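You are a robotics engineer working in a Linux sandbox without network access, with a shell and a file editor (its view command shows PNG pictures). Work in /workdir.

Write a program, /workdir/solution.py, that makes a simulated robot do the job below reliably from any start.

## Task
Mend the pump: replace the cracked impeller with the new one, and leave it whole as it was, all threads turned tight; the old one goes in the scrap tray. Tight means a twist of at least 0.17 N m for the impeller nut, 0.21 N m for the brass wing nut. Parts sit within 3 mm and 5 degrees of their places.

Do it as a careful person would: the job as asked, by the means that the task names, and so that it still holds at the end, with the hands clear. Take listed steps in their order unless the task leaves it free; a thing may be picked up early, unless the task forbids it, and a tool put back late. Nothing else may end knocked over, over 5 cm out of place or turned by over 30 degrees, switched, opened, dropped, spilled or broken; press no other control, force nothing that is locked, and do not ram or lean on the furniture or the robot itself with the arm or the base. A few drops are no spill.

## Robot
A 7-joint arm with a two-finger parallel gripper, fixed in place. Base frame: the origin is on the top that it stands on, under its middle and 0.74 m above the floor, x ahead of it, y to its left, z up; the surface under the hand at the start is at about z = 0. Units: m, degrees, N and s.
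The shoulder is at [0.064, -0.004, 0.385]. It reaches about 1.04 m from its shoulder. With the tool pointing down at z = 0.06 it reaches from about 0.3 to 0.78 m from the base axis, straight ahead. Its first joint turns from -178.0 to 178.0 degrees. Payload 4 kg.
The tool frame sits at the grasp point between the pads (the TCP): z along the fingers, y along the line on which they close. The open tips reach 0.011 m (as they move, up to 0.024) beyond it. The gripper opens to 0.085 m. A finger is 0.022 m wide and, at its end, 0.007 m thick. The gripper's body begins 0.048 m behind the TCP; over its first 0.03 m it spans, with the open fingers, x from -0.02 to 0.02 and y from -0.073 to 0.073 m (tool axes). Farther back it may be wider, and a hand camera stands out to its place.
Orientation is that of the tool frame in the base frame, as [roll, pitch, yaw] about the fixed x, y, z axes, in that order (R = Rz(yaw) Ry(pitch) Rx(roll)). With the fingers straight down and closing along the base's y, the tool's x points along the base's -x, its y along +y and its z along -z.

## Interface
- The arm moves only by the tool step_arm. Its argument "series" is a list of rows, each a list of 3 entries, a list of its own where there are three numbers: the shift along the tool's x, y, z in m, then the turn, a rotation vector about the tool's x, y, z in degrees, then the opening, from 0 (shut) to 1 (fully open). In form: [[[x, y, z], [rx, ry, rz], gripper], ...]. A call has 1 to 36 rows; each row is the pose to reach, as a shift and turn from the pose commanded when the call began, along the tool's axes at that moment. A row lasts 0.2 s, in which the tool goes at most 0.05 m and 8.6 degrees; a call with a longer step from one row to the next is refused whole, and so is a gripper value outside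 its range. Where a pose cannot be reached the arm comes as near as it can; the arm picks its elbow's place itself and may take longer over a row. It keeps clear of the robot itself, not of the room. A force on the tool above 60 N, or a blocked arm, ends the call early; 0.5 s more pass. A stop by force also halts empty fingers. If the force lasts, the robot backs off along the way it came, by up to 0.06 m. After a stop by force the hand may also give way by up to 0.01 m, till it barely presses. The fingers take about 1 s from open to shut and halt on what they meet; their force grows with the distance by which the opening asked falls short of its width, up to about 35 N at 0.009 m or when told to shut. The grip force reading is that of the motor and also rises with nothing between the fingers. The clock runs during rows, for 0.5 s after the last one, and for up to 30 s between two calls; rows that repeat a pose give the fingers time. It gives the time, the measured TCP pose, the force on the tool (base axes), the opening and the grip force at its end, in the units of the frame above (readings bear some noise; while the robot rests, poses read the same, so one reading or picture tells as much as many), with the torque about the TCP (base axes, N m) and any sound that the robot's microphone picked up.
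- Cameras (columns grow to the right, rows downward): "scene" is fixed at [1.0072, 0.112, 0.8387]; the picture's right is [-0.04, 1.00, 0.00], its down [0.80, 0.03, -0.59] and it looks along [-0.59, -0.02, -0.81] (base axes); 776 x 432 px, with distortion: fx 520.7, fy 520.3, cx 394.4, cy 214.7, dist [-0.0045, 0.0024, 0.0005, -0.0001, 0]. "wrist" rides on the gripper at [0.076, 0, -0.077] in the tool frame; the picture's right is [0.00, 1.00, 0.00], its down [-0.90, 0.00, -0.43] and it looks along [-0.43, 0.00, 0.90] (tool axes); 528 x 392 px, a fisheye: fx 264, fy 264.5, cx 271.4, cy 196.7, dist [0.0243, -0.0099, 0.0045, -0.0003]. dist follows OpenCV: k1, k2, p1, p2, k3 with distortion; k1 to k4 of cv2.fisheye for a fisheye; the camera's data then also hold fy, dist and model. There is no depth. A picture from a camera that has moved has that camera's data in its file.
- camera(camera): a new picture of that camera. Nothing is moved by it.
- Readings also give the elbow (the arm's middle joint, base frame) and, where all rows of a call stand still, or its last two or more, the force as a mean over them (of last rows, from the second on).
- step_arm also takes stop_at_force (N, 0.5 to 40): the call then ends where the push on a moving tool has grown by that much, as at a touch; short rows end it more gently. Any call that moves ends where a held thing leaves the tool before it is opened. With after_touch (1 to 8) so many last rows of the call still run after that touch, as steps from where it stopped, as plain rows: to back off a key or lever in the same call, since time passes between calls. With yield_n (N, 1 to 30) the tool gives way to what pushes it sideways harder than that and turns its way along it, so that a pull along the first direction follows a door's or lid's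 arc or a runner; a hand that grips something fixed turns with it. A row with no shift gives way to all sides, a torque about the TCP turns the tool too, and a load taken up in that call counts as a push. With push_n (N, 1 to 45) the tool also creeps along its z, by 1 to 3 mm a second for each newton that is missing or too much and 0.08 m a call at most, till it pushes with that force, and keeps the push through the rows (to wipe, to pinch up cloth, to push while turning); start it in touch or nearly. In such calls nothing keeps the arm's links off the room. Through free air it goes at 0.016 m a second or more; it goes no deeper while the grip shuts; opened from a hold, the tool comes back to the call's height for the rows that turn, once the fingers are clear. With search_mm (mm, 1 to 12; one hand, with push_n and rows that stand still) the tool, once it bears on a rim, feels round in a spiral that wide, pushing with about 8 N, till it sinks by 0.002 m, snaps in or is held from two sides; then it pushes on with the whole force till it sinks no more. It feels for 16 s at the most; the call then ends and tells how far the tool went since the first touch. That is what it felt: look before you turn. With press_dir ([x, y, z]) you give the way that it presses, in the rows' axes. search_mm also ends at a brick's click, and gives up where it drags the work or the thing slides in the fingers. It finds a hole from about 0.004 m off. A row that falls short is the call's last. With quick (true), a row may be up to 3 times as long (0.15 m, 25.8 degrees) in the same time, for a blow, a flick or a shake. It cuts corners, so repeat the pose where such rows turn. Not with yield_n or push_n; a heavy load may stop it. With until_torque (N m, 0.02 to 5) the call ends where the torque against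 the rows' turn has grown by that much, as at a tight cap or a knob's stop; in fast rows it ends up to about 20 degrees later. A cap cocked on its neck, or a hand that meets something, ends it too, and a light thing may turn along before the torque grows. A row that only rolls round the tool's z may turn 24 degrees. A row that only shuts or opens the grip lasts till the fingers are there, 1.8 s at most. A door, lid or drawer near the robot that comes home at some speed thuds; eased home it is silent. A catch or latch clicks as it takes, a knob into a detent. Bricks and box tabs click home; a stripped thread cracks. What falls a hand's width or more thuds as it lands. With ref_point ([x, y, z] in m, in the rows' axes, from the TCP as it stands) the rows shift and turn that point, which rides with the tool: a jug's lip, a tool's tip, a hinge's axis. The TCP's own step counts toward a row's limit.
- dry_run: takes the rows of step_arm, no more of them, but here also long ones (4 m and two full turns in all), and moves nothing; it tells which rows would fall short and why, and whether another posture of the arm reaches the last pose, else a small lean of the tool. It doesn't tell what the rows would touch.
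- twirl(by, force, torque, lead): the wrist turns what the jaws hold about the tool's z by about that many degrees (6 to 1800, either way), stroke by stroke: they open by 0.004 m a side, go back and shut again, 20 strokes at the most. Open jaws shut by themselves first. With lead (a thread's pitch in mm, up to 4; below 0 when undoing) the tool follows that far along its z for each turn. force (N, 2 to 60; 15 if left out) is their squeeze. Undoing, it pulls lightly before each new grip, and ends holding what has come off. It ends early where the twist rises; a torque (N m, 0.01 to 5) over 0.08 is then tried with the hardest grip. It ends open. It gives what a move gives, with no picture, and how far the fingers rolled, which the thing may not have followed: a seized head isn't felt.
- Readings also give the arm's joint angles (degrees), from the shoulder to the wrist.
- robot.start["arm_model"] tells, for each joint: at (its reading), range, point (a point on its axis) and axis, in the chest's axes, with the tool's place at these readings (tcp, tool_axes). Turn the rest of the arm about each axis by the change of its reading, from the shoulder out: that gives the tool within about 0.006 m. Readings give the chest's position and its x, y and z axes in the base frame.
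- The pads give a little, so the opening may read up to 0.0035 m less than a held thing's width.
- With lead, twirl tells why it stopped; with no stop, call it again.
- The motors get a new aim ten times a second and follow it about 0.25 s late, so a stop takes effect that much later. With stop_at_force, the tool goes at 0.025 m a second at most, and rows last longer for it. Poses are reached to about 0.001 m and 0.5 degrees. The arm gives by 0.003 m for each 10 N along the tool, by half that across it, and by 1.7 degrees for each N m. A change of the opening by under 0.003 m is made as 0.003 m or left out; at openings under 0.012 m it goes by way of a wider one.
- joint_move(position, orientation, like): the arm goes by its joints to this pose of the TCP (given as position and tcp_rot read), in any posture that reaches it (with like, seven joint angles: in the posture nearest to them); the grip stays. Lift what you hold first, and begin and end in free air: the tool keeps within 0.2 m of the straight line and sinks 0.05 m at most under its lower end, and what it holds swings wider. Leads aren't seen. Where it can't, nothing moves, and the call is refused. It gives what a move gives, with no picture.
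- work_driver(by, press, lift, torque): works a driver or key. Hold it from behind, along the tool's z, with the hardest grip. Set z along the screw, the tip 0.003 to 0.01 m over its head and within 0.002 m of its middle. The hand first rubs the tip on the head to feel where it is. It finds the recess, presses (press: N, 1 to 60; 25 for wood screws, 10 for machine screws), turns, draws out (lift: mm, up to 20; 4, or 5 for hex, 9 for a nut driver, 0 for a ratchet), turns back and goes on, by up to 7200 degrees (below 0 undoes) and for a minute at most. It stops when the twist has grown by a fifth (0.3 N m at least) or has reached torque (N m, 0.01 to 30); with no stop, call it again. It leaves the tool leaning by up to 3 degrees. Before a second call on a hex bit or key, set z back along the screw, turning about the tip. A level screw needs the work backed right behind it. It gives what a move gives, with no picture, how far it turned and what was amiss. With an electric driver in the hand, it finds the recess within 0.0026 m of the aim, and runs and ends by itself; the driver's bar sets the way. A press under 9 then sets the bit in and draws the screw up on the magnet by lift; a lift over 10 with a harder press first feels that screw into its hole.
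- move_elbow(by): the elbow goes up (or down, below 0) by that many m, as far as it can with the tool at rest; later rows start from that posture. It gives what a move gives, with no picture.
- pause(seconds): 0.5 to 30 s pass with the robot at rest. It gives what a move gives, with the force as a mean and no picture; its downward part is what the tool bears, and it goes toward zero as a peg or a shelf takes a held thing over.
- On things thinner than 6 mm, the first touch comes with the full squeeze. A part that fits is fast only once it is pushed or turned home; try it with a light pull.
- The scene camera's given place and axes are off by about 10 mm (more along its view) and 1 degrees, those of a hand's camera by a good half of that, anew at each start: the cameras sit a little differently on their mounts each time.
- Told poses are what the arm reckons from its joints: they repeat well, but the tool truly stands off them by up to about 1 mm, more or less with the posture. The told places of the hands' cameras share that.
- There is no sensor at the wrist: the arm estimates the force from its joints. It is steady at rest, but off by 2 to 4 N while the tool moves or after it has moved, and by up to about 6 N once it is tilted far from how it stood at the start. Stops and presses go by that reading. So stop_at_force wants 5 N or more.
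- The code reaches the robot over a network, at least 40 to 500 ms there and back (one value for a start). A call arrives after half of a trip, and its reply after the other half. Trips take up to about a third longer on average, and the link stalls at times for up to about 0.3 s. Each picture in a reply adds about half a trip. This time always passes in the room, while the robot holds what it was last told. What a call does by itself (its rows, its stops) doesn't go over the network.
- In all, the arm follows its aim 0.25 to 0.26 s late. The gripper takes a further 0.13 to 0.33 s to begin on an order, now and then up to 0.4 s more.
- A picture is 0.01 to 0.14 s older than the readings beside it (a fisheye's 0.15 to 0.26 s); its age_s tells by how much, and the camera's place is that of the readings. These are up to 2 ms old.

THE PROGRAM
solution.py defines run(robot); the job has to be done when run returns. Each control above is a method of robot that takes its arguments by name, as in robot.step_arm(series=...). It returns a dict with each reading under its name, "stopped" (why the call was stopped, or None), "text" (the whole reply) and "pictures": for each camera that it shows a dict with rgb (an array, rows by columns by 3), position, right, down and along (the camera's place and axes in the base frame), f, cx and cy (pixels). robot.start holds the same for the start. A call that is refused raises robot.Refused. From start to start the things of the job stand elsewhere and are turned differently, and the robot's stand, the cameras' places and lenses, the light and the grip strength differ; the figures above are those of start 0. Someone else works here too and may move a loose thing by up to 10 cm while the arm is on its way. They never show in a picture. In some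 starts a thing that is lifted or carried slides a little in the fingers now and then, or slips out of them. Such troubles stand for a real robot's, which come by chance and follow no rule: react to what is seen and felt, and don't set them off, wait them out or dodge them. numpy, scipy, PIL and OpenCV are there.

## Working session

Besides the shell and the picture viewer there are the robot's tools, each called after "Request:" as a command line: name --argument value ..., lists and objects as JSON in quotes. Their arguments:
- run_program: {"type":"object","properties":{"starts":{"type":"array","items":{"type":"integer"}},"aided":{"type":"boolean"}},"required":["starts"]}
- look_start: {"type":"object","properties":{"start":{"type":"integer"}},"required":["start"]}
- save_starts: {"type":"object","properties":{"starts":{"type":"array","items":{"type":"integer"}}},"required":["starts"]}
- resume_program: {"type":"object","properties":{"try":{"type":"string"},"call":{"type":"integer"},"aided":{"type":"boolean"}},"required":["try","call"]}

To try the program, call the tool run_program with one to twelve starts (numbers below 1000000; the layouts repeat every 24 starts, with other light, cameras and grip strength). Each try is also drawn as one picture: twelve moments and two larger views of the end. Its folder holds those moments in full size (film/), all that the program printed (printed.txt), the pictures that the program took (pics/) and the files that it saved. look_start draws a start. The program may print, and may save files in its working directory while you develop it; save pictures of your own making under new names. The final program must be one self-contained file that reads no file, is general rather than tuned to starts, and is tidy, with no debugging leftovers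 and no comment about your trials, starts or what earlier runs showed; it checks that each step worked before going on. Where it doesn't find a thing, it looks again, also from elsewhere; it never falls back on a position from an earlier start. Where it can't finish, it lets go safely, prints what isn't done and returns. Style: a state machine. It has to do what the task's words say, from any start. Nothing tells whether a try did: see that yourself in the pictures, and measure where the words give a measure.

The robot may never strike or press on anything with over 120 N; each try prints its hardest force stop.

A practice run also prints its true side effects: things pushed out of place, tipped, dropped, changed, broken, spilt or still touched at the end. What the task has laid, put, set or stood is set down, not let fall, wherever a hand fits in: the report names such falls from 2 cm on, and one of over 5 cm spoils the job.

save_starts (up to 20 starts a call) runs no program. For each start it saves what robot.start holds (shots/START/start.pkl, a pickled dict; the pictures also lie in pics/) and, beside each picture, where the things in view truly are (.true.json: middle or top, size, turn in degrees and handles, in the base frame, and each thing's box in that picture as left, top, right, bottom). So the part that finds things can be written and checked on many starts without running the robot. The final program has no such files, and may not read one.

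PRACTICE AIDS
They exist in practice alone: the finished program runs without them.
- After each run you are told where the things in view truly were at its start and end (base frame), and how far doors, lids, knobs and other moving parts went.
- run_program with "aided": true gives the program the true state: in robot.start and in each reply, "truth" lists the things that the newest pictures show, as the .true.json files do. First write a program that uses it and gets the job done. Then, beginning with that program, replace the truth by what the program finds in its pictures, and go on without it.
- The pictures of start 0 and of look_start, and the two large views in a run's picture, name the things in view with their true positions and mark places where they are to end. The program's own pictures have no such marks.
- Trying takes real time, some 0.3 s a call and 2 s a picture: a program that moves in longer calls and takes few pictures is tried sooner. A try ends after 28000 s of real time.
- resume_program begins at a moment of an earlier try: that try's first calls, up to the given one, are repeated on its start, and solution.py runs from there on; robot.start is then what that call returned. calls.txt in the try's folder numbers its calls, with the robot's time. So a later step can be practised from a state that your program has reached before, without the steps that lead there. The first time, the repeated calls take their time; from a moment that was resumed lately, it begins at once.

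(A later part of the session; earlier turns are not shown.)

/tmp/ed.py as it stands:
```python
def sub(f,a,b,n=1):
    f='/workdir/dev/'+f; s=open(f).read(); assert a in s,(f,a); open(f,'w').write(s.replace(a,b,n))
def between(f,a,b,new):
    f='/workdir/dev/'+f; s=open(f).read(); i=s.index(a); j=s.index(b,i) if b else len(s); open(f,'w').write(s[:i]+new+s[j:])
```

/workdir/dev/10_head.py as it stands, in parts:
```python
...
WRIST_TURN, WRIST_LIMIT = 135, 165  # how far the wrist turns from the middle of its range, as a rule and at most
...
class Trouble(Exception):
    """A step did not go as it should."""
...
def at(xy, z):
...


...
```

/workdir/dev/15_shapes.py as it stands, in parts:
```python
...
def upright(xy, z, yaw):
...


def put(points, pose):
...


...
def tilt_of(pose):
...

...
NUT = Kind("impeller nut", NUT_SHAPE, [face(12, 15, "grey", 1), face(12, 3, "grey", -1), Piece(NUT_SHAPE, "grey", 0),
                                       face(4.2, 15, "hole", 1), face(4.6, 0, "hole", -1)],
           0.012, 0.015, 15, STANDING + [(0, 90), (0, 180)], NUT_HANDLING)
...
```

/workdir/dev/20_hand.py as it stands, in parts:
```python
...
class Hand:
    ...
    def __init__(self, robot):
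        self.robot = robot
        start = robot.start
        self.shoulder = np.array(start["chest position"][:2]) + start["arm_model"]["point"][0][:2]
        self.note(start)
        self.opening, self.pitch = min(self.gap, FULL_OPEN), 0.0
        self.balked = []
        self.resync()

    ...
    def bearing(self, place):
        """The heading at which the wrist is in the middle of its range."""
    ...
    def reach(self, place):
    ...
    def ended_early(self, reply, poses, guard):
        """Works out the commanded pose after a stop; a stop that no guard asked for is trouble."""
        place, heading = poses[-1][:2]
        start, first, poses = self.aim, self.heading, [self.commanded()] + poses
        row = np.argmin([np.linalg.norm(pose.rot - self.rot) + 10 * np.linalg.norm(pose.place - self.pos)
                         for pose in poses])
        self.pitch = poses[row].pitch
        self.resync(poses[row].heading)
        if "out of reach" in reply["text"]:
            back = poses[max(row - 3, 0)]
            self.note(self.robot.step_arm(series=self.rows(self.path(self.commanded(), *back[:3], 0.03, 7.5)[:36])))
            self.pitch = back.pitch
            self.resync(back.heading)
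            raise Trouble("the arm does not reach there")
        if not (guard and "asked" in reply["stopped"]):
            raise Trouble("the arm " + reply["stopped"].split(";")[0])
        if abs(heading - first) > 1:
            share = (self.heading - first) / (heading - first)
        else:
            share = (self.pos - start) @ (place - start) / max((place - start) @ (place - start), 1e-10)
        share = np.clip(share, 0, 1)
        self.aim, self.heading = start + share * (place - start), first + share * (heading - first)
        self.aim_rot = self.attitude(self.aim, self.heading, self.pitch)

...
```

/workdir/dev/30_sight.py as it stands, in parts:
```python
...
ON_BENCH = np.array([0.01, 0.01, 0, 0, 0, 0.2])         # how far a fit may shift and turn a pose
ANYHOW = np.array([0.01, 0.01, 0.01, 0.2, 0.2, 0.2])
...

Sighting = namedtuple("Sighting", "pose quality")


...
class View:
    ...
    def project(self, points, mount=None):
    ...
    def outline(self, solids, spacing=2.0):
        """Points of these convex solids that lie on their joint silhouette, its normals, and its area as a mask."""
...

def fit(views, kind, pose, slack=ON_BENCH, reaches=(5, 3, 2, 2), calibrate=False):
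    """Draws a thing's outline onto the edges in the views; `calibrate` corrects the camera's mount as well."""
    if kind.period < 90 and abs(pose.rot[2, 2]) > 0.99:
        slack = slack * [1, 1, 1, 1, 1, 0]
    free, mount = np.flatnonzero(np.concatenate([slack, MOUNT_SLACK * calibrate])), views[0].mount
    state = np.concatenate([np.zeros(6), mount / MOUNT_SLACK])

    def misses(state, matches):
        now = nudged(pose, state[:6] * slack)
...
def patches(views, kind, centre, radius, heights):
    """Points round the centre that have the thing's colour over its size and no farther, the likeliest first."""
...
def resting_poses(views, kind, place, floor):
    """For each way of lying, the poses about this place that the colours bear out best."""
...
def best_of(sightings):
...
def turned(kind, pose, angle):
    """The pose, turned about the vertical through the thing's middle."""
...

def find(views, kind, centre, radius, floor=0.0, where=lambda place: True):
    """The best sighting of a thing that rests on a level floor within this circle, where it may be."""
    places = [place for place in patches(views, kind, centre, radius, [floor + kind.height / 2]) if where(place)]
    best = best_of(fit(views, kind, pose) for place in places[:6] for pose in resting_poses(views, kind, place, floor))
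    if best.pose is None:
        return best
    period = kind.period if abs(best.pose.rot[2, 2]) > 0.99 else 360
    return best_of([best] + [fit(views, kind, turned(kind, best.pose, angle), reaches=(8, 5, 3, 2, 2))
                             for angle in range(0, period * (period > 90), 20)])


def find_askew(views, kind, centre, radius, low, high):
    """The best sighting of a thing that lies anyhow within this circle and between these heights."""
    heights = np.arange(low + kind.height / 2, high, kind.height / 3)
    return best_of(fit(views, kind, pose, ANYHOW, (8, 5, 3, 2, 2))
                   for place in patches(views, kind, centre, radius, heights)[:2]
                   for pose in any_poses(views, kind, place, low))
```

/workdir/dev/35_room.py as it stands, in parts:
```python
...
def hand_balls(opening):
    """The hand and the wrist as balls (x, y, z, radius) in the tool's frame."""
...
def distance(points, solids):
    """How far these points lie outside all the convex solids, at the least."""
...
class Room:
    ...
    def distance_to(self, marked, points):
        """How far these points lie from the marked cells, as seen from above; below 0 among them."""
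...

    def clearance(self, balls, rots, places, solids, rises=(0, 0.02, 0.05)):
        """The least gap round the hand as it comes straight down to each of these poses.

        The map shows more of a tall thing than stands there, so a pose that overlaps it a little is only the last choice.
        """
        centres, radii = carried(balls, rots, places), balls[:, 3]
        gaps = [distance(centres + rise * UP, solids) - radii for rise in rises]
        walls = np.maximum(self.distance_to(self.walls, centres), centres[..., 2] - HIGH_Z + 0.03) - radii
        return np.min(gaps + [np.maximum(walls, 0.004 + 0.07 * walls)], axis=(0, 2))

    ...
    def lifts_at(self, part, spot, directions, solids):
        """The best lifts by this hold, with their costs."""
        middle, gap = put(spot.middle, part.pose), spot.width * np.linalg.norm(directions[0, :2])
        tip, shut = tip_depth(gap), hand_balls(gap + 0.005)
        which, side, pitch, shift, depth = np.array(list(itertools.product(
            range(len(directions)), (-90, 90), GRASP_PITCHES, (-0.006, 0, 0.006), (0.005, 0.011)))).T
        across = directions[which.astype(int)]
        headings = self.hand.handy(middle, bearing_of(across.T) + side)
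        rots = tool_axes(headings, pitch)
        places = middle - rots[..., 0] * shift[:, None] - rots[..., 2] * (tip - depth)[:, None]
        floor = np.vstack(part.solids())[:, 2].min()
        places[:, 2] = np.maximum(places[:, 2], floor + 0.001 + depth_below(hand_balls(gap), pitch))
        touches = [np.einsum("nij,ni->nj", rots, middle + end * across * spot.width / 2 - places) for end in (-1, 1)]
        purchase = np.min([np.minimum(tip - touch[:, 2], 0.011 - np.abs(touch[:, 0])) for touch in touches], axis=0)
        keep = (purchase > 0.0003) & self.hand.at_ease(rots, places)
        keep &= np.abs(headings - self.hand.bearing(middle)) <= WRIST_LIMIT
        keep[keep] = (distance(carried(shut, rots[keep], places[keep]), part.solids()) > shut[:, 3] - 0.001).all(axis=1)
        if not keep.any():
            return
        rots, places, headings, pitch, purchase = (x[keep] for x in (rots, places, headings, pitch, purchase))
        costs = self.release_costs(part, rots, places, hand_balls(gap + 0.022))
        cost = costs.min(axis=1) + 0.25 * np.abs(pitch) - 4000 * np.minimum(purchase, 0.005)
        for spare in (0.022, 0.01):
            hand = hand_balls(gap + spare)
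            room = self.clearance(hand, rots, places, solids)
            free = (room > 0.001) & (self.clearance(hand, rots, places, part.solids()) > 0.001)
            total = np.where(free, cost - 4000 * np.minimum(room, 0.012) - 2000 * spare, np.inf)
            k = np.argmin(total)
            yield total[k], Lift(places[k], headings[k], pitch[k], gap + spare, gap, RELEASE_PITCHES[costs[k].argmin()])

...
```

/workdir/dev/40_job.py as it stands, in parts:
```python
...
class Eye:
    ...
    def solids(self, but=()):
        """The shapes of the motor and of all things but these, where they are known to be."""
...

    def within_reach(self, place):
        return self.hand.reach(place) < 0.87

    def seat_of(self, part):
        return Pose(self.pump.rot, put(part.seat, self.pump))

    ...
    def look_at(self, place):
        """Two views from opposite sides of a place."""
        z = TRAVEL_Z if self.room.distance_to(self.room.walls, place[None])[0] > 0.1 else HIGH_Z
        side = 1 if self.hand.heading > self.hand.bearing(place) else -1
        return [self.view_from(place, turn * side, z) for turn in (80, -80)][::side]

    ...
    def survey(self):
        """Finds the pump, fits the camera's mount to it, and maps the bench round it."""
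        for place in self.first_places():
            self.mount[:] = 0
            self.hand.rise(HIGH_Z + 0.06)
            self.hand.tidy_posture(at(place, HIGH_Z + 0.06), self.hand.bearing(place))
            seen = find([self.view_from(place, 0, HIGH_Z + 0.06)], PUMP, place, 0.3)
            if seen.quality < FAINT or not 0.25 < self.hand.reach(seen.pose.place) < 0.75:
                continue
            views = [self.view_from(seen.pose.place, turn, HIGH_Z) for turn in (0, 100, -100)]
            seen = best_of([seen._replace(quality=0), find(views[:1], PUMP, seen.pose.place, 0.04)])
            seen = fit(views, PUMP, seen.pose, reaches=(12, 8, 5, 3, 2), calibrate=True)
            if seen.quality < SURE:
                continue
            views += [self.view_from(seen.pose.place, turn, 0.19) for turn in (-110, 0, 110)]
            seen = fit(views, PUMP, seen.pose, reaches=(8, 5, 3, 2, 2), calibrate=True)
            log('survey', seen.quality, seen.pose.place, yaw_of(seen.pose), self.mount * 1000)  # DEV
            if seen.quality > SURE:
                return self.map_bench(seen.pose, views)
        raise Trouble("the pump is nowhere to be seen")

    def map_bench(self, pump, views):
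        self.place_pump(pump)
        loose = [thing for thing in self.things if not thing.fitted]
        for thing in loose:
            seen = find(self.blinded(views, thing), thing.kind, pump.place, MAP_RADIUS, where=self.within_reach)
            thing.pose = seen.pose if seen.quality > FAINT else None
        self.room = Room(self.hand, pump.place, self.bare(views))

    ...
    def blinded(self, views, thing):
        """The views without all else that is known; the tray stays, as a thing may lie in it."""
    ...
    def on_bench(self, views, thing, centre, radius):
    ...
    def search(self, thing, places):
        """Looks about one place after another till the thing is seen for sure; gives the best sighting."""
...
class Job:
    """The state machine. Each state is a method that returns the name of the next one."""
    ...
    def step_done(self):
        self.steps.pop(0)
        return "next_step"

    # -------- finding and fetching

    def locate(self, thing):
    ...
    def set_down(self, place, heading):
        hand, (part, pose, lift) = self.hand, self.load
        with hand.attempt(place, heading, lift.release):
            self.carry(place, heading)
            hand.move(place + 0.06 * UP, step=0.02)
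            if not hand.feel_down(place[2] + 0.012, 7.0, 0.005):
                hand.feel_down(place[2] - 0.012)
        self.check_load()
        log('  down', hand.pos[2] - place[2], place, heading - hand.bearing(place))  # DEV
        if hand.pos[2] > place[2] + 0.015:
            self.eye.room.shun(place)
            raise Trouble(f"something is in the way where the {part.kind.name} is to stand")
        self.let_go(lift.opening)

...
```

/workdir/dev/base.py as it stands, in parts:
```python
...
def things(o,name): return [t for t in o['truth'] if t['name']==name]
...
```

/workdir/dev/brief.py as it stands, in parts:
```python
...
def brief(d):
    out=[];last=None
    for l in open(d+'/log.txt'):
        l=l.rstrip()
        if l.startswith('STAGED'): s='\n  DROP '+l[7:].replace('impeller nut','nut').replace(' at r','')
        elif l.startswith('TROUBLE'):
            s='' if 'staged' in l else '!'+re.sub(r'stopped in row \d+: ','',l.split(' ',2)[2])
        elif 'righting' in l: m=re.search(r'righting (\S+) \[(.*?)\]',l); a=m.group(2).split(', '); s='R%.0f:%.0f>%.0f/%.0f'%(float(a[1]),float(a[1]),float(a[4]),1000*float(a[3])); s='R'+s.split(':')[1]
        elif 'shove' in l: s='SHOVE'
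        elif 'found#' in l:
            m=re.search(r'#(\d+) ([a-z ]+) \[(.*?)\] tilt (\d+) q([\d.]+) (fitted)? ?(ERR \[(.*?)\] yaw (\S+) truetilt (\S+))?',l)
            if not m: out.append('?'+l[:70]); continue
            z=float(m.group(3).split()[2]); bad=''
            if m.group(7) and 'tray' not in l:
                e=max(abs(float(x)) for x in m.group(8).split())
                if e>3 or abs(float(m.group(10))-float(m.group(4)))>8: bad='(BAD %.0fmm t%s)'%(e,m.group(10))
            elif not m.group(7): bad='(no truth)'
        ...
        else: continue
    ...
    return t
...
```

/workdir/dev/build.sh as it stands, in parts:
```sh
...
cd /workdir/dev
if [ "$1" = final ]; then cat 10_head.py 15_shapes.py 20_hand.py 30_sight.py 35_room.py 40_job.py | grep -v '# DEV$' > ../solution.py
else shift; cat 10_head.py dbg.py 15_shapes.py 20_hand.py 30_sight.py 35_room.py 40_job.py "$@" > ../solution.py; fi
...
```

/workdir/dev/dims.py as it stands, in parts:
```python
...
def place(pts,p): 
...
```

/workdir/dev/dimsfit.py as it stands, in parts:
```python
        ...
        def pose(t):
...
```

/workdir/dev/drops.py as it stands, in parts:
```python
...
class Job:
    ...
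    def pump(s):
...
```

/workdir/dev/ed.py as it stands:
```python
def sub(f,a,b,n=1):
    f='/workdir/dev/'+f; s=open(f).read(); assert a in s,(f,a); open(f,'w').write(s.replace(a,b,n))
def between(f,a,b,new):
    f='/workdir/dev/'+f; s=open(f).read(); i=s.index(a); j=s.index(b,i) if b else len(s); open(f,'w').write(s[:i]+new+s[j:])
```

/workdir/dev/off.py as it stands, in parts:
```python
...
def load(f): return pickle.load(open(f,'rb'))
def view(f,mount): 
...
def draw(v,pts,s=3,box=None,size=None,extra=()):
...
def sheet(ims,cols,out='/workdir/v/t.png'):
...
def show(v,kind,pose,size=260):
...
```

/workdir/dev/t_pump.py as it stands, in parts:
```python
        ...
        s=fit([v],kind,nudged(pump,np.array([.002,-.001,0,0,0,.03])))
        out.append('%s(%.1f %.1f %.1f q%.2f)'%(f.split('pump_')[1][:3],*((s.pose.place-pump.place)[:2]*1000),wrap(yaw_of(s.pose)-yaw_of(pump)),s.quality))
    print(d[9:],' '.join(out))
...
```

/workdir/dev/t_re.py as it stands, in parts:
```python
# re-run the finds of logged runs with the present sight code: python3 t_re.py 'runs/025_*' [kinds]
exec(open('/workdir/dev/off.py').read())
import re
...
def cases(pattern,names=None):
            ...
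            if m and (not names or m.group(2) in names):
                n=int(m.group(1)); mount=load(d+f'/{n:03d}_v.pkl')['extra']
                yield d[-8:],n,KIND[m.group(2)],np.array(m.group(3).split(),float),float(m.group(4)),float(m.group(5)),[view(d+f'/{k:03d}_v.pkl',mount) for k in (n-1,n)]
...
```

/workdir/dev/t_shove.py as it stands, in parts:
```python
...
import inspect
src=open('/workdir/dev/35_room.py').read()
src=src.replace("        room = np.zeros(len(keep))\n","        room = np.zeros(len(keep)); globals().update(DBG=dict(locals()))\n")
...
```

```bash
cd /workdir/dev && cat off.py; grep -n "found#" ../runs/026_start132/log.txt | sed -n 1,40p | cut -c1-150
```

```text
import sys,pickle,glob,os,time
for f in ('10_head','15_shapes','30_sight'): exec(open(f'/workdir/dev/{f}.py').read())
def load(f): return pickle.load(open(f,'rb'))
def view(f,mount): 
    o=load(f); v=View(o['pictures']['wrist'],mount); v.truth=o.get('truth',[]); v.name=f; return v
def tr(v,name): return [t for t in v.truth if t['name']==name]
def centre(t):
    c=np.array(t['centre'][:2])
    if t['name']=='pump housing': c=c+0.017*unit(t['yaw']+90)
    if t['name']=='pump motor': c=c-0.008*unit(t['yaw']+90)
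    return c
def draw(v,pts,s=3,box=None,size=None,extra=()):
    im=(255*(v.picture['rgb'][...,::-1]/255.)**0.7).astype(np.uint8); px=v.project(pts)
    if box is None:
        c=(px.min(0)+px.max(0))/2; w=int(max((px.max(0)-px.min(0)).max()/2+10,20))
    else: c,w=box
    s=size/(2*w); M=np.array([[s,0,-(c[0]-w)*s],[0,s,-(c[1]-w)*s]]); im=cv2.warpAffine(im,M,(size,size),flags=cv2.INTER_CUBIC)
    for p in px: cv2.circle(im,tuple(np.round((p-c+w)*s).astype(int)),1,(0,255,0),-1)
    for p in extra: cv2.circle(im,tuple(np.round((p-c+w)*s).astype(int)),1,(0,0,255),-1)
    return im
def sheet(ims,cols,out='/workdir/v/t.png'):
    ims=list(ims)
    while len(ims)%cols: ims.append(np.zeros_like(ims[0]))
    cv2.imwrite(out,np.vstack([np.hstack(ims[i:i+cols]) for i in range(0,len(ims),cols)]))

MOUNTS=pickle.load(open('/workdir/dev/fit.pk','rb'))[1]
def show(v,kind,pose,size=260):
    pts=[v.outline([put(s,pose) for s in p.solids])[0] for p in showing(kind,pose.rot)]
    pts=np.vstack(pts+[pose.place[None]]); return draw(v,pts,size=size)
def label(im,t): cv2.putText(im,t,(3,14),0,0.45,(0,255,255),1); return im
CAL={d:(m,Pose(r,p)) for d,(m,r,p) in pickle.load(open('/workdir/dev/cal.pk','rb')).items()}
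MOUNTS={d:m for d,(m,p) in CAL.items()}
14:  found#18 wing nut [0.2146 0.3428 0.0078] tilt 90 q0.79  ERR [-0.  1.  1.] yaw 1 truetilt 90
16:  found#20 wing nut [0.2146 0.3431 0.0078] tilt 90 q0.91  ERR [-0.  1.  1.] yaw -1 truetilt 90
22:  found#22 wing nut [0.1937 0.3311 0.0078] tilt 90 q0.73  ERR [-0.  1.  1.] yaw -0 truetilt 90
24:  found#24 wing nut [0.1936 0.3309 0.0078] tilt 90 q0.88  ERR [-0.  1.  1.] yaw -2 truetilt 90
30:  found#26 wing nut [0.18   0.3389 0.0078] tilt 90 q0.77  ERR [-0.  1.  1.] yaw -0 truetilt 90
32:  found#28 wing nut [0.1801 0.3387 0.0078] tilt 90 q0.58  ERR [0. 1. 1.] yaw -1 truetilt 90
38:  found#30 wing nut [0.1699 0.3075 0.0078] tilt 90 q0.55  ERR [-1.  1.  1.] yaw -1 truetilt 90
40:  found#32 wing nut [0.1705 0.3075 0.0078] tilt 90 q0.66  ERR [-1.  0.  1.] yaw -3 truetilt 90
63:  found#60 wing nut [0.1699 0.3257 0.01  ] tilt 0 q0.34  ERR [-0.  1.  0.] yaw -1 truetilt 0
72:  found#74 wing nut [0.1704 0.3262 0.01  ] tilt 0 q0.31  ERR [0. 1. 0.] yaw -2 truetilt 0
83:  found#90 wing nut [0.1704 0.3246 0.01  ] tilt 0 q0.32  ERR [ 0. -0.  0.] yaw -1 truetilt 0
93:  found#94 wing nut [0.3661 0.5492 0.01  ] tilt 0 q0.78  ERR [-1.  0.  0.] yaw -2 truetilt 0
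95:  found#96 wing nut [0.3662 0.5493 0.01  ] tilt 0 q0.87  ERR [-1.  0.  0.] yaw -1 truetilt 0
100:  found#98 wing nut [0.4727 0.4828 0.01  ] tilt 0 q0.70  ERR [-0.  1.  0.] yaw -2 truetilt 0
104:  found#102 wing nut [0.4729 0.4829 0.01  ] tilt 0 q0.69  ERR [-0.  1.  0.] yaw -1 truetilt 0
111:  found#106 housing [0.4563 0.3658 0.026 ] tilt 0 q0.97  ERR [-1.  1. -0.] yaw -1 truetilt 0
130:  found#122 impeller nut [0.0768 0.305  0.012 ] tilt 90 q0.39  
132:  found#124 impeller nut [0.0784 0.3127 0.012 ] tilt 90 q0.48  
145:  found#142 impeller nut [0.148  0.7212 0.012 ] tilt 90 q0.62  
147:  found#144 impeller nut [0.1481 0.7211 0.012 ] tilt 90 q0.69  
150:  found#148 impeller nut [0.1061 0.7333 0.012 ] tilt 90 q0.46  
```

```bash
cd /workdir/dev && python3 brief.py ../runs/026_start135 ../runs/026_start137 ../runs/026_start138 ../runs/026_start140 ../runs/026_start145
```

```text
start135 | 
  DROP wing nut 0.0618 #13:t90 #15:t90 R45>-45/29 !the fingers missed the wing nut 214.0 #17:t90 #19:t90 R-15>0/19 #21:t90 R60>-30/29 !the fingers missed the wing nut 306.1 #23:t90 #25:t90 R-45>45/29 . | 
  DROP wing nut 0.0723 #37:t90 #39:t90 R0>60/29 . | 
  DROP housing 0.047 #51:t180 #53:t180 R0>0/25 #55:t180 R-45>90/25 . | 
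  DROP new impeller 0.0329 #79:t10/z95 #83:t10/z95 R0>0/56 !the new impeller slipped out of the fingers 1083.0 #89:t141 #91:t141 R0>0/56 #93:t141 R-45>60/56 !it found no way there; nothing moved 1201.4 . | 
  DROP wing nut 0.0403 #119:t0/z119 #121:t0/z119 R0>0/4 . |
start137 | | 
  DROP wing nut 0.0618 . | 
  DROP housing 0.0892 #29:t180 #31:t180 R0>0/25 !the arm the held thing left the tool 466.7 #47:t180(BAD 4mm t158)q0.39 #49:t180(BAD 4mm t158) R0>0/25 !the fingers missed the housing 590.5 #69:t180(BAD 4mm t158)q0.41 #71:t180(BAD 4mm t158) R0>0/25 !the fingers missed the housing 748.4 #73:t180(BAD 4mm t158) #75:t180(BAD 4mm t158) R0>0/25 !the fingers missed the housing 784.0 #77:t180(BAD 4mm t158) #79:t180(BAD 4mm t158) R-30>-30/25 !the fingers missed the housing 824.8 #81:t180(BAD 4mm t158) #83:t180(BAD 4mm t158) R30>30/25 !the fingers missed the housing 869.3 #85:t180(BAD 3mm t158) #87:t180(BAD 3mm t158) R-15>-15/25 !the fingers missed the housing 908.9 #89:t180(BAD 3mm t158) #91:t180(BAD 2mm t158) SHOVE #109:t180(BAD 4mm t158)q0.40 R0>0/25 !the fingers missed the housing 1084.1 #111:t180(BAD 4mm t158) #113:t180(BAD 4mm t158) R0>0/25 !the fingers missed the housing 1122.6 #115:t180(BAD 4mm t158) #117:t180(BAD 4mm t158) R-30>-30/25 !the fingers missed the housing 1159.6 #119:t180(BAD 4mm t158) #121:t180(BAD 4mm t158) R30>30/25 !the fingers missed the housing 1199.3 #123:t180(BAD 4mm t158) #125:t180(BAD 4mm t158) SHOVE #127:t180 R0>0/25 #129:t180 R-45>90/25 . | 
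  DROP nut 0.0348 #141:t180 #143:t180 R60>-30/24 #145:t90 R0>60/24 #147:t90 R15>-45/24 . | 
  DROP cracked impeller 0.0707 #163:t0/z92 #165:t0/z92 R0>0/23 . !the arm the held thing left the tool 1897.1 . | 
  DROP new impeller 0.0567 . | 
  DROP housing 0.0603 !the arm the held thing left the tool 2358.0 . | !the arm the held thing left the tool 2481.2 . | 
  DROP wing nut 0.0707 #239:t90 #241:t90 R45>0/19 #243:t122 R60>-45/31 . |
start138 | | 
  DROP housing 0.0862 #49:t180(BAD 7mm t159)q0.42 #51:t180(BAD 7mm t159) R15>15/25 #53:t180 R-45>90/25 . | 
  DROP nut 0.0493 #65:t180 #67:t180 R45>-30/24 #75:t90 R-15>60/24 . | 
  DROP cracked impeller 0.0553 #89:t0/z92 #91:t0/z92 R0>0/23 . | 
  DROP new impeller 0.0892 #109:t141 #111:t141 R15>15/56 #113:t141 R-45>60/56 . | 
  DROP wing nut 0.062 #153:t0q0.37 #155:t0q0.48 #159:t0q0.48 | 
  DROP wing nut 0.0735 . SHOVE . R-15>-15/31 . |
start140 | 
  DROP wing nut 0.062 #13:t122 #15:t122 SHOVE #19:t90 R60>-30/29 !the fingers missed the wing nut 281.0 #21:t90 #25:t90 SHOVE #27:t90 !the fingers cannot get at the wing nut 359.9 #29:t90 #31:t90 !the fingers cannot get at the wing nut 381.5 #33:t90 #35:t90 !the fingers cannot get at the wing nut 403.1 #37:t90 #39:t90 !the fingers cannot get at the wing nut 424.6 #41:t90 #43:t90 !the fingers cannot get at the wing nut 446.2 #45:t90 #47:t90 !the fingers cannot get at the wing nut 467.6 #49:t90 #51:t90 !the fingers cannot get at the wing nut 489.4 #53:t90 #55:t90 !the fingers cannot get at the wing nut 510.9 #57:t90 #59:t90 !the fingers cannot get at the wing nut 532.3 #61:t90 #63:t90 !the fingers cannot get at the wing nut 554.0 #65:t90 #67:t90 !the fingers cannot get at the wing nut 575.8 #69:t90 #71:t90 !the fingers cannot get at the wing nut 597.6 #73:t90 #75:t90 !the fingers cannot get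 at the wing nut 618.2 #77:t90 #79:t90 !the fingers cannot get at the wing nut 640.1 #81:t90 #83:t90 !the fingers cannot get at the wing nut 661.5 #85:t90 #87:t90 !the fingers cannot get at the wing nut 682.8 #89:t90 #91:t90 !the fingers cannot get at the wing nut 704.6 #93:t90 #95:t90 !the fingers cannot get at the wing nut 726.0 #97:t90 #99:t90 !the fingers cannot get at the wing nut 747.8 #101:t90 #103:t90 !the fingers cannot get at the wing nut 769.6 #105:t90 #107:t90 !the fingers cannot get at the wing nut 791.4 #109:t90 #111:t90 !the fingers cannot get at the wing nut 813.2 #113:t90 #115:t90 !the fingers cannot get at the wing nut 834.7 #117:t90 #119:t90 !the fingers cannot get at the wing nut 856.0 #121:t90 #123:t90 !the fingers cannot get at the wing nut 877.6 #125:t90 #127:t90 !the fingers cannot get at the wing nut 898.7 #129:t90 #131:t90 !the fingers cannot get at the wing nut 920.0 #133:t90 #135:t90 !the fingers cannot get at the wing nut 941.8 #137:t90 #139:t90 !the fingers cannot get at the wing nut 963.3 #141:t90 #143:t90 !the fingers cannot get at the wing nut 985.2 #145:t90 #147:t90 !the fingers cannot get at the wing nut 1006.6 #149:t90 #151:t90 !the fingers cannot get at the wing nut 1028.6 #153:t90 #155:t90 !the fingers cannot get at the wing nut 1050.0 #1
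start145 | 
  DROP wing nut 0.0618 #13:t90 #15:t90 R60>-30/29 !something is in the way where the wing nut is to stand 236.4 !something is in the way where the wing nut is to stand 254.2 !something is in the way where the wing nut is to stand 273.2 !something is in the way where the wing nut is to stand 290.5 !something is in the way where the wing nut is to stand 307.9 !something is in the way where the wing nut is to stand 326.6 !something is in the way where the wing nut is to stand 344.4 !something is in the way where the wing nut is to stand 361.8 !the arm the held thing left the tool 372.1 . | | 
  DROP nut 0.0737 . R-15>-15/24 . | 
  DROP cracked impeller 0.1027 #53:t0(BAD 8mm t18)q0.46 #55:t0(BAD 8mm t18) R-15>-15/23 . | 
  DROP housing 0.0401 #81:t180 #83:t180 R-15>-15/25 #85:t180 R-15>-15/25 #87:t180 R-15>-15/25 #89:t180 R-15>-15/25 #91:t180 R-15>-15/25 #93:t180 R-15>-15/25 #95:t180 R-15>-15/25 #97:t180 R-15>-15/25 #99:t180 R-15>-15/25 !the housing does not come to stand 1649.5 #101:t180 #103:t180 R-15>-15/25 #105:t180 R-15>-15/25 #107:t180 R-15>-15/25 #109:t180 R-15>-15/25 #111:t180 R-15>-15/25 #113:t180 R-15>-15/25 #115:t180 R-15>-15/25 #117:t180 R-15>-15/25 #119:t180 R-15>-15/25 !the housing does not come to stand 2069.6 #121:t180 #123:t180 R-15>-15/25 #125:t180 R-15>-15/25 #127:t180 R-15>-15/25 #129:t180 R-15>-15/25 #131:t180 R-15>-15/25 #133:t180 R-15>-15/25 #135:t180 R-15>-15/25 #137:t180 R-15>-15/25 #139:t180 R-15>-15/25 !the housing does not come to stand 2502.9 #141:t180 #143:t180 R-15>-15/25 #145:t180 R-15>-15/25 #147:t180 R-15>-15/25 #149:t180 R-15>-15/25 #151:t180 R-15>-15/25 #153:t180 R-15>-15/25 #155:t180 R-15>-15/25 #157:t180 R-15>-15/25 #159:t180 R-15>-15/25 !the housing does not come to stand 2930.0 #161:t180 #163:t180 R-15>-15/25 #165:t180 R-15>-15/25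 #167:t180 R-15>-15/25 #169:t180 R-15>-15/25 #171:t180 R-15>-15/25 #173:t180 R-15>-15/25 #175:t180 R-15>-15/25 #177:t180 R-15>-15/25 #179:t180 R-15>-15/25 !the housing does not come to stand 3357.6 #181:t180 #183:t180 R0>0/25 #185:t180 R-45>90/25 !there is no room on the bench 3432.6 !there is no room on the bench 3435.1 !there is no room on the bench 3437.6 !there is no room on the bench 3440.4 !t
```

```bash
cd /workdir/dev && cp -r /workdir/dev /tmp/dev_bak1 && cat > /tmp/e.py <<'EOF'
exec(open('/workdir/dev/ed.py').read())
# 2: sloping holds only at moderate pitch
sub('35_room.py',"""        keep &= np.abs(headings - self.hand.bearing(middle)) <= WRIST_LIMIT
        keep[keep] = (distance""","""        keep &= np.abs(headings - self.hand.bearing(middle)) <= WRIST_LIMIT
        keep &= (np.abs(across[:, 2]) < 0.2) | (np.abs(pitch) <= 30)
        keep[keep] = (distance""")
# 5: clearance with the fingers shut too
sub('35_room.py',"""        for spare in (0.022, 0.01):
            hand = hand_balls(gap + spare)
            room = self.clearance(hand, rots, places, solids)
""","""        shut_room = np.min([self.clearance(hand_balls(gap + spare), rots, places, solids) for spare in (0, 0.01)], axis=0)
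        for spare in (0.022, 0.01):
            hand = hand_balls(gap + spare)
            room = np.minimum(shut_room, self.clearance(hand, rots, places, solids))
""")
# 3
sub('40_job.py',"""        if hand.pos[2] > place[2] + 0.015:
""","""        if hand.pos[2] > place[2] + (0.015 if lift.release == lift.pitch else 0.03):
""")
sub('40_job.py',"""        self.steps.pop(0)
        return "next_step"
""","""        self.steps.pop(0)
        self.hand.balked.clear()
        self.eye.room.shunned[:] = False
        return "next_step"
""")
sub('20_hand.py','''raise Trouble("the arm " + reply["stopped"].split(";")[0])''','''raise Trouble("the move ended early: " + reply["stopped"].split(";")[0])''')
EOF
python3 /tmp/e.py; grep -h "left the tool\|force above\|blocked" ../runs/02[56]*/log.txt | grep -v TROUBLE | sed 's/[0-9]\+\.[0-9]\+//' | sort | uniq -c | sort -rn | head; sed -n 125,160p ../runs/026_start132/log.txt | cut -c1-200
```

```text
      3    !!  stopped in row 7: the held thing left the tool; the commanded pose is now the measured one
      2    !!  stopped in row 5: the held thing left the tool; the commanded pose is now the measured one
      2    !!  stopped in row 1: the held thing left the tool; the commanded pose is now the measured one
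      2    !!  heard: thud | stopped in row 11: the held thing left the tool; the commanded pose is now the measured one
      2    !!  heard: thud | stopped in row 10: the held thing left the tool; the commanded pose is now the measured one
      1    !!  stopped in row 8: the held thing left the tool; the commanded pose is now the measured one
      1    !!  stopped in row 3: the held thing left the tool; the commanded pose is now the measured one
      1    !!  stopped in row 12: the held thing left the tool; the commanded pose is now the measured one
      1    !!  stopped in row 11: the held thing left the tool; the commanded pose is now the measured one
      1    !!  stopped in row 10: the held thing left the tool; the commanded pose is now the measured one
  grasp impeller nut [0.3216 0.4907 0.136 ] -47.4702
  look impeller nut [0.5719 0.4909] 0.0 0.0
  look impeller nut [0.1969 0.7074] 0.0309 0.0
  look impeller nut [0.4469 0.2744] 0.3722 0.0
  look impeller nut [0.1969 0.2744] 0.5397 0.0
  found#122 impeller nut [0.0768 0.305  0.012 ] tilt 90 q0.39  
  look impeller nut [0.0768 0.305 ] 0.3643 0.0
  found#124 impeller nut [0.0784 0.3127 0.012 ] tilt 90 q0.48  
  righting 90.0 [-21.12, -30.0, 0.046, 0.024, 60.0] [0.0905 0.308  0.0269]
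  grasp impeller nut [0.091  0.3074 0.0267] -105.4753
TROUBLE recover the fingers missed the impeller nut 1177.4
== recover impeller nut 1177.4
  look impeller nut [0.0784 0.3127] 0.2266 0.0
  pump 0.5221 [0.0911 0.5362] -0.0518
  on pump [0.0, 0.02, 0.1]
  look impeller nut [0.3219 0.4909] 0.0 0.0972
  grasp impeller nut [0.3221 0.491  0.1367] -47.4702
  look impeller nut [0.1969 0.2744] 0.2808 0.0
  look impeller nut [0.4469 0.2744] 0.2797 0.0
  look impeller nut [0.1969 0.7074] 0.3062 0.0
  found#142 impeller nut [0.148  0.7212 0.012 ] tilt 90 q0.62  
  look impeller nut [0.148  0.7212] 0.5686 0.0
  found#144 impeller nut [0.1481 0.7211 0.012 ] tilt 90 q0.69  
  shove [0.125  0.6973 0.0276] [0.1787 0.7283 0.0276] 35.318 45.0
  look impeller nut [0.2023 0.7523] 0.4886 0.0
  found#148 impeller nut [0.1061 0.7333 0.012 ] tilt 90 q0.46  
  shove [0.0865 0.7129 0.0276] [0.1402 0.7439 0.0276] 62.123 45.0
TROUBLE recover something is in the way of the fingers 1358.5
== recover impeller nut 1358.5
  look impeller nut [0.1061 0.7333] 0.0316 0.0
  pump 0.555 [ 0.3139 -0.0206] -0.1696
  on pump [0.01, 0.04, 0.08]
  look impeller nut [0.3219 0.4909] 0.0 0.0801
  grasp impeller nut [0.3219 0.4912 0.1364] -47.4702
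  look impeller nut [0.1969 0.7074] 0.0281 0.0
  look impeller nut [0.1969 0.2744] 0.285 0.0
```

```bash
cd /workdir/dev && cat > rebuild.py <<'EOF'
# rebuilds the Eye of a logged run offline: job=rebuild('026_start132')
exec(open('/workdir/dev/off.py').read())
import re
def trace(*a): pass
def log(*a): pass
def report(*a): pass
for f in ('20_hand','35_room','40_job'): exec(open(f'/workdir/dev/{f}.py').read())
class R:
    def __init__(s,o): s.start=o
def rebuild(run):
    d='/workdir/runs/'+run
    l=[x for x in open(d+'/log.txt') if x.startswith('survey')][-1]
    place=np.array(re.search(r'\[(.*?)\]',l).group(1).split(),float); yaw=float(l.split(']')[1].split()[0])
    fs=sorted(glob.glob(d+'/*_v.pkl'))
    o=load(fs[0]); o['arm_model']=load(glob.glob('/workdir/shots/*/start.pkl')[0])['arm_model']
    job=Job(R(o)); eye=job.eye; eye.mount[:]=load(fs[7])['extra']
    views=[view(f,eye.mount) for f in fs[1:7]]
    eye.map_bench(upright(place,0,yaw),views)
    job.views=lambda *ns:[view(d+f'/{n:03d}_v.pkl',eye.mount) for n in ns]
    job.eye.pump_views=job.views(8,9); job.survey_views=views
    return job
EOF
cat > /tmp/t.py <<'EOF'
exec(open('/workdir/dev/rebuild.py').read())
job=rebuild('026_start132'); eye=job.eye
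print(eye.pump.place, job.hand.shoulder, [ (t.kind.name,t.pose and t.pose.place.round(3)) for t in eye.things])
ims=[]
for n,c in ((122,(0.0768,0.305)),(124,(.0784,.3127)),(142,(.148,.7212)),(144,(.148,.7212)),(148,(.1061,.7333))):
    c=at(c,0.012); vs=job.views(n-1,n)
    s=eye.on_bench(vs,eye.things[3],c,0.05)
    print(n,eye.room.distance_to(eye.room.walls,c[None]),job.hand.reach(c),s.quality)
    for v in vs: ims.append(draw(v,v.outline([put(x,s.pose) for x in NUT.shape])[0],box=(v.project(c),60),size=240))
sheet(ims,5)
EOF
OMP_NUM_THREADS=1 python3 /tmp/t.py
```

```text
Traceback (most recent call last):
  File "/tmp/t.py", line 2, in <module>
    job=rebuild('026_start132'); eye=job.eye
  File "<string>", line 16, in rebuild
  File "<string>", line 203, in __init__
  File "<string>", line 16, in __init__
KeyError: 'chest position'
```

View /workdir/v/t.png

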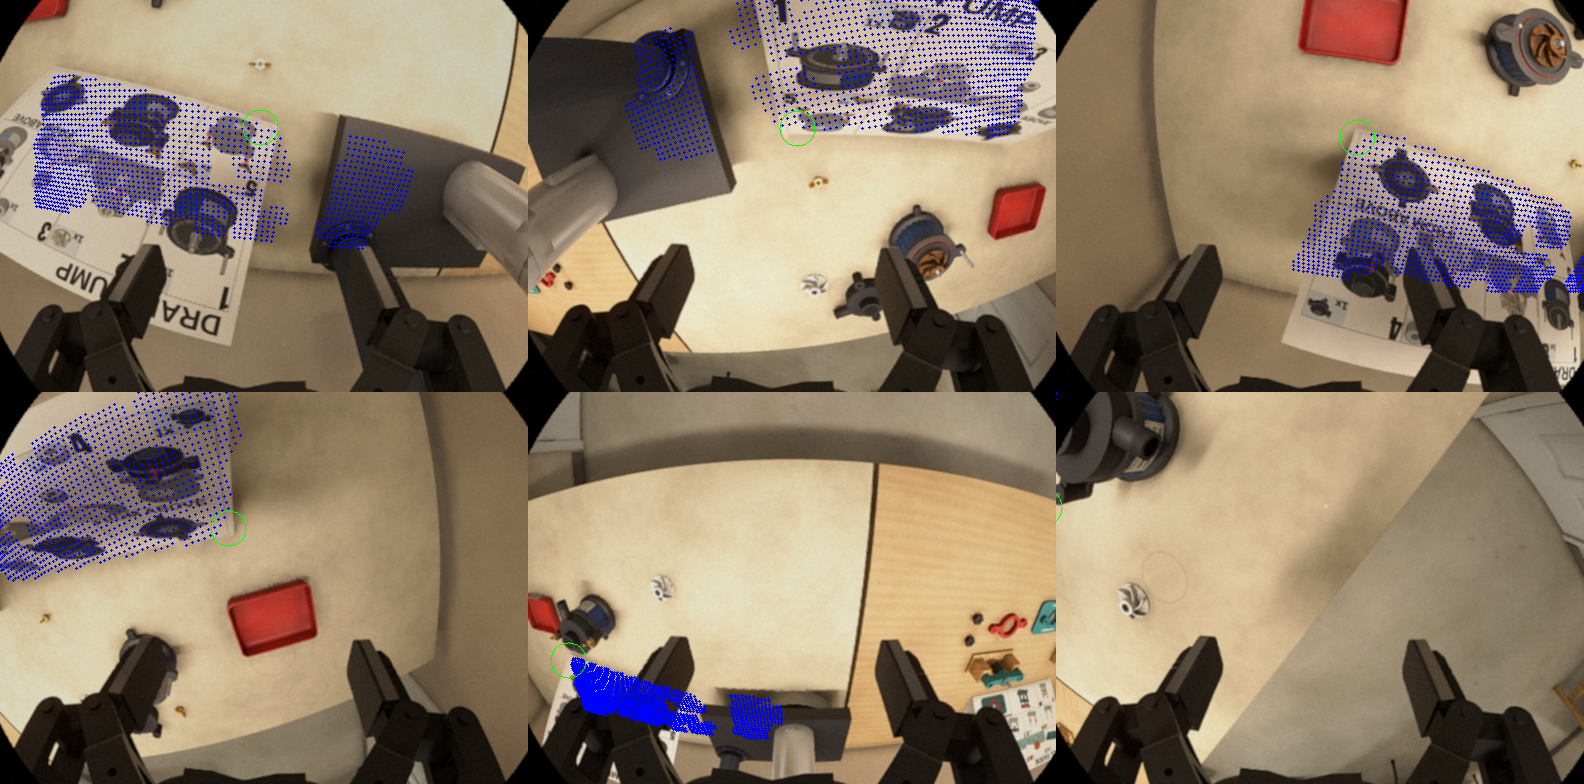

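```bash
cd /workdir/dev && python3 - <<'EOF'
exec(open('/workdir/dev/ed.py').read())
sub('rebuild.py',"o=load(fs[0]); o['arm_model']=load(glob.glob('/workdir/shots/*/start.pkl')[0])['arm_model']","o=load(sorted(glob.glob('/workdir/shots/*/start.pkl'))[0])")
EOF
OMP_NUM_THREADS=1 python3 /tmp/t.py; python3 -c "
import pickle,glob
for f in sorted(glob.glob('/workdir/shots/*/start.pkl'))[:24]:
    o=pickle.load(open(f,'rb')); print(o['chest position'],o['arm_model']['point'][0],end='; ')
"
```

```text
[0.3219 0.4909 0.    ] [0.06   0.0002] [('wing nut', array([0.321, 0.429, 0.11 ])), ('wing nut', array([0.322, 0.553, 0.11 ])), ('housing', array([0.322, 0.491, 0.078])), ('impeller nut', array([0.322, 0.491, 0.109])), ('cracked impeller', array([0.322, 0.491, 0.084])), ('scrap tray', array([0.315, 0.752, 0.   ])), ('new impeller', array([0.397, 0.29 , 0.026]))]
122 [0.0149] 0.30526264101589634 0.36745626
124 [0.01581463] 0.3130412273167865 0.34124494
142 [0.0126339] 0.726350466372811 0.17476621
144 [0.0126339] 0.726350466372811 0.14534725
148 [-0.0052] 0.7345480379117488 0.16768208
[-0.0, 0.0002, 0.3849] [0.06, 0.0, -0.1283]; [0.0, -0.0, 0.385] [0.06, 0.0, -0.1283]; [0.0001, -0.0001, 0.3846] [0.06, 0.0, -0.1283]; [0.0001, -0.0001, 0.3849] [0.06, 0.0, -0.1283]; [-0.0, -0.0, 0.3849] [0.06, 0.0, -0.1283]; [-0.0001, 0.0001, 0.3847] [0.06, 0.0, -0.1283]; [-0.0001, 0.0001, 0.3848] [0.06, 0.0, -0.1283]; [-0.0, 0.0001, 0.3849] [0.06, 0.0, -0.1283]; [0.0001, 0.0001, 0.3847] [0.06, 0.0, -0.1283]; [-0.0001, 0.0, 0.3847] [0.06, 0.0, -0.1283]; [-0.0001, -0.0002, 0.3848] [0.06, 0.0, -0.1283]; [0.0002, -0.0, 0.3847] [0.06, 0.0, -0.1283]; [0.0001, 0.0001, 0.3848] [0.06, 0.0, -0.1283]; [0.0001, 0.0002, 0.3847] [0.06, 0.0, -0.1283]; [0.0001, -0.0, 0.3848] [0.06, 0.0, -0.1283]; [0.0, -0.0001,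 0.3846] [0.06, 0.0, -0.1283]; [0.0001, -0.0, 0.3847] [0.06, 0.0, -0.1283]; [-0.0, 0.0001, 0.3848] [0.06, 0.0, -0.1283]; [-0.0, -0.0, 0.3849] [0.06, 0.0, -0.1283]; [-0.0001, 0.0, 0.3848] [0.06, 0.0, -0.1283]; [0.0, -0.0001, 0.3849] [0.06, 0.0, -0.1283]; [-0.0, 0.0001, 0.3849] [0.06, 0.0, -0.1283]; [-0.0001, 0.0002, 0.385] [0.06, 0.0, -0.1283]; [0.0002, 0.0001, 0.3847] [0.06, 0.0, -0.1283]; 
```

```bash
cd /workdir/dev && cat > /tmp/e.py <<'EOF'
exec(open('/workdir/dev/ed.py').read())
between('30_sight.py','def find(views, kind','def find_askew','''def find(views, kind, centre, radius, floor=0.0, odds=lambda place: 1.0):
    """The best sighting of a thing that rests on a level floor within this circle, weighed by the odds of its place."""
    def judged(pose, reaches):
        seen = fit(views, kind, pose, reaches=reaches)
        return seen._replace(quality=seen.quality * odds(seen.pose.place))

    places = [place for place in patches(views, kind, centre, radius, [floor + kind.height / 2]) if odds(place)]
    best = best_of(judged(pose, NEAR) for place in places[:6] for pose in resting_poses(views, kind, place, floor))
    if best.pose is None:
        return best
    period = kind.period if abs(best.pose.rot[2, 2]) > 0.99 else 360
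    return best_of([best] + [judged(turned(kind, best.pose, angle), WIDE)
                             for angle in range(0, period * (period > 90), 20)])


''')
sub('30_sight.py','''fit(views, kind, pose, ANYHOW, (8, 5, 3, 2, 2))''','''fit(views, kind, pose, ANYHOW, WIDE)''')
sub('30_sight.py','''slack=ON_BENCH, reaches=(5, 3, 2, 2), calibrate''','''slack=ON_BENCH, reaches=NEAR, calibrate''')
sub('30_sight.py','''
Sighting = namedtuple''','''NEAR, WIDE = (5, 3, 2, 2), (8, 5, 3, 2, 2)              # pixels within which the rounds of a fit look for edges

Sighting = namedtuple''')
sub('40_job.py','''reaches=(8, 5, 3, 2, 2), calibrate''','''reaches=WIDE, calibrate''')
between('40_job.py','    def within_reach','    def seat_of','''    def odds(self, place):
        """How far a sighting there is to be trusted: not beyond the arm's reach, and less at the foot of a tall thing."""
        if self.hand.reach(place) > 0.87:
            return 0.0
        return 0.6 if self.room and self.room.wall_distance(place) < 0.025 else 1.0

''')
sub('40_job.py','where=self.within_reach','odds=self.odds',2)
sub('40_job.py','self.room.distance_to(self.room.walls, place[None])[0]','self.room.wall_distance(place)',2)
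sub('35_room.py','''    def clearance(self''','''    def wall_distance(self, place):
        return self.distance_to(self.walls, place[None])[0]

    def clearance(self''')
EOF
python3 /tmp/e.py; cat > /tmp/t.py <<'EOF'
exec(open('/workdir/dev/rebuild.py').read())
ims=[]
for run,n,k in (('026_start137',49,2),('026_start137',71,2),('026_start137',125,2),('026_start138',51,2),('026_start145',55,4),('026_start145',53,4),('026_start145',83,2),('026_start138',53,2)):
    job=rebuild(run); eye=job.eye; th=eye.things[k]
    l=[x for x in open(f'/workdir/runs/{run}/log.txt') if f'found#{n} ' in x][0]
    c=np.array(re.search(r'\[(.*?)\]',l).group(1).split(),float)
    for t in eye.things[:3]: t.pose=None
    th.pose=None
    vs=job.views(n-1,n); t0=time.time()
    s=eye.on_bench(vs,th,c,0.05); vb=eye.blinded(vs,th); t1=time.time()
    a=fit(vb,th.kind,s.pose,ANYHOW,WIDE); a2=fit(vb,th.kind,a.pose,ANYHOW,WIDE); t2=time.time()
    b=find_askew(vb,th.kind,c,0.04,0,0.06); t3=time.time()
    tru=[t for t in vs[1].truth if t['name'] in ('pump housing' if k==2 else 'cracked impeller')]
    print(run,n,'flat %.2f t%.0f | any %.2f t%.0f | %.2f t%.0f | askew %.2f t%.0f'%(s.quality,tilt_of(s.pose),a.quality,tilt_of(a.pose),a2.quality,tilt_of(a2.pose),b.quality,tilt_of(b.pose)),'true',[t.get('tilt') for t in tru],'low %.1f'%(1000*np.vstack([put(x,a2.pose) for x in th.kind.shape])[:,2].min()),'near %.1f'%(1000*distance(np.vstack([put(x,s.pose) for x in th.kind.shape]),eye.solids(but=[th])).min()),'%.1f %.1f %.1f'%(t1-t0,t2-t1,t3-t2))
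    for v in vs: ims.append(show(v,th.kind,best_of([a2,b]).pose,200))
sheet(ims,8)
EOF
OMP_NUM_THREADS=1 python3 /tmp/t.py
```

```text
026_start137 49 flat 0.39 t180 | any 0.92 t159 | 0.92 t159 | askew 0.92 t159 true [158] low -1.6 near 80.1 1.4 0.1 1.2
026_start137 71 flat 0.41 t180 | any 0.92 t159 | 0.92 t159 | askew 0.92 t159 true [158] low -1.9 near 44.3 1.1 0.1 1.0
026_start137 125 flat 0.39 t180 | any 0.89 t159 | 0.89 t159 | askew 0.89 t159 true [158] low -1.8 near 38.5 1.1 0.1 1.0
026_start138 51 flat 0.42 t180 | any 0.66 t158 | 0.66 t158 | askew 0.46 t134 true [159] low -1.9 near -2.9 1.1 0.1 1.0
026_start145 55 flat 0.41 t0 | any 0.68 t20 | 0.70 t20 | askew 0.70 t20 true [0, 18] low -2.6 near 11.3 0.2 0.1 0.5
026_start145 53 flat 0.42 t0 | any 0.73 t19 | 0.73 t19 | askew 0.74 t19 true [0, 18] low -2.2 near 10.7 0.2 0.1 0.5
026_start145 83 flat 0.77 t180 | any 0.78 t180 | 0.78 t180 | askew 0.18 t98 true [180] low -1.2 near 6.5 1.3 0.1 1.0
026_start138 53 flat 0.78 t180 | any 0.78 t180 | 0.78 t180 | askew 0.79 t179 true [180] low -1.1 near 80.0 1.3 0.1 1.0
```

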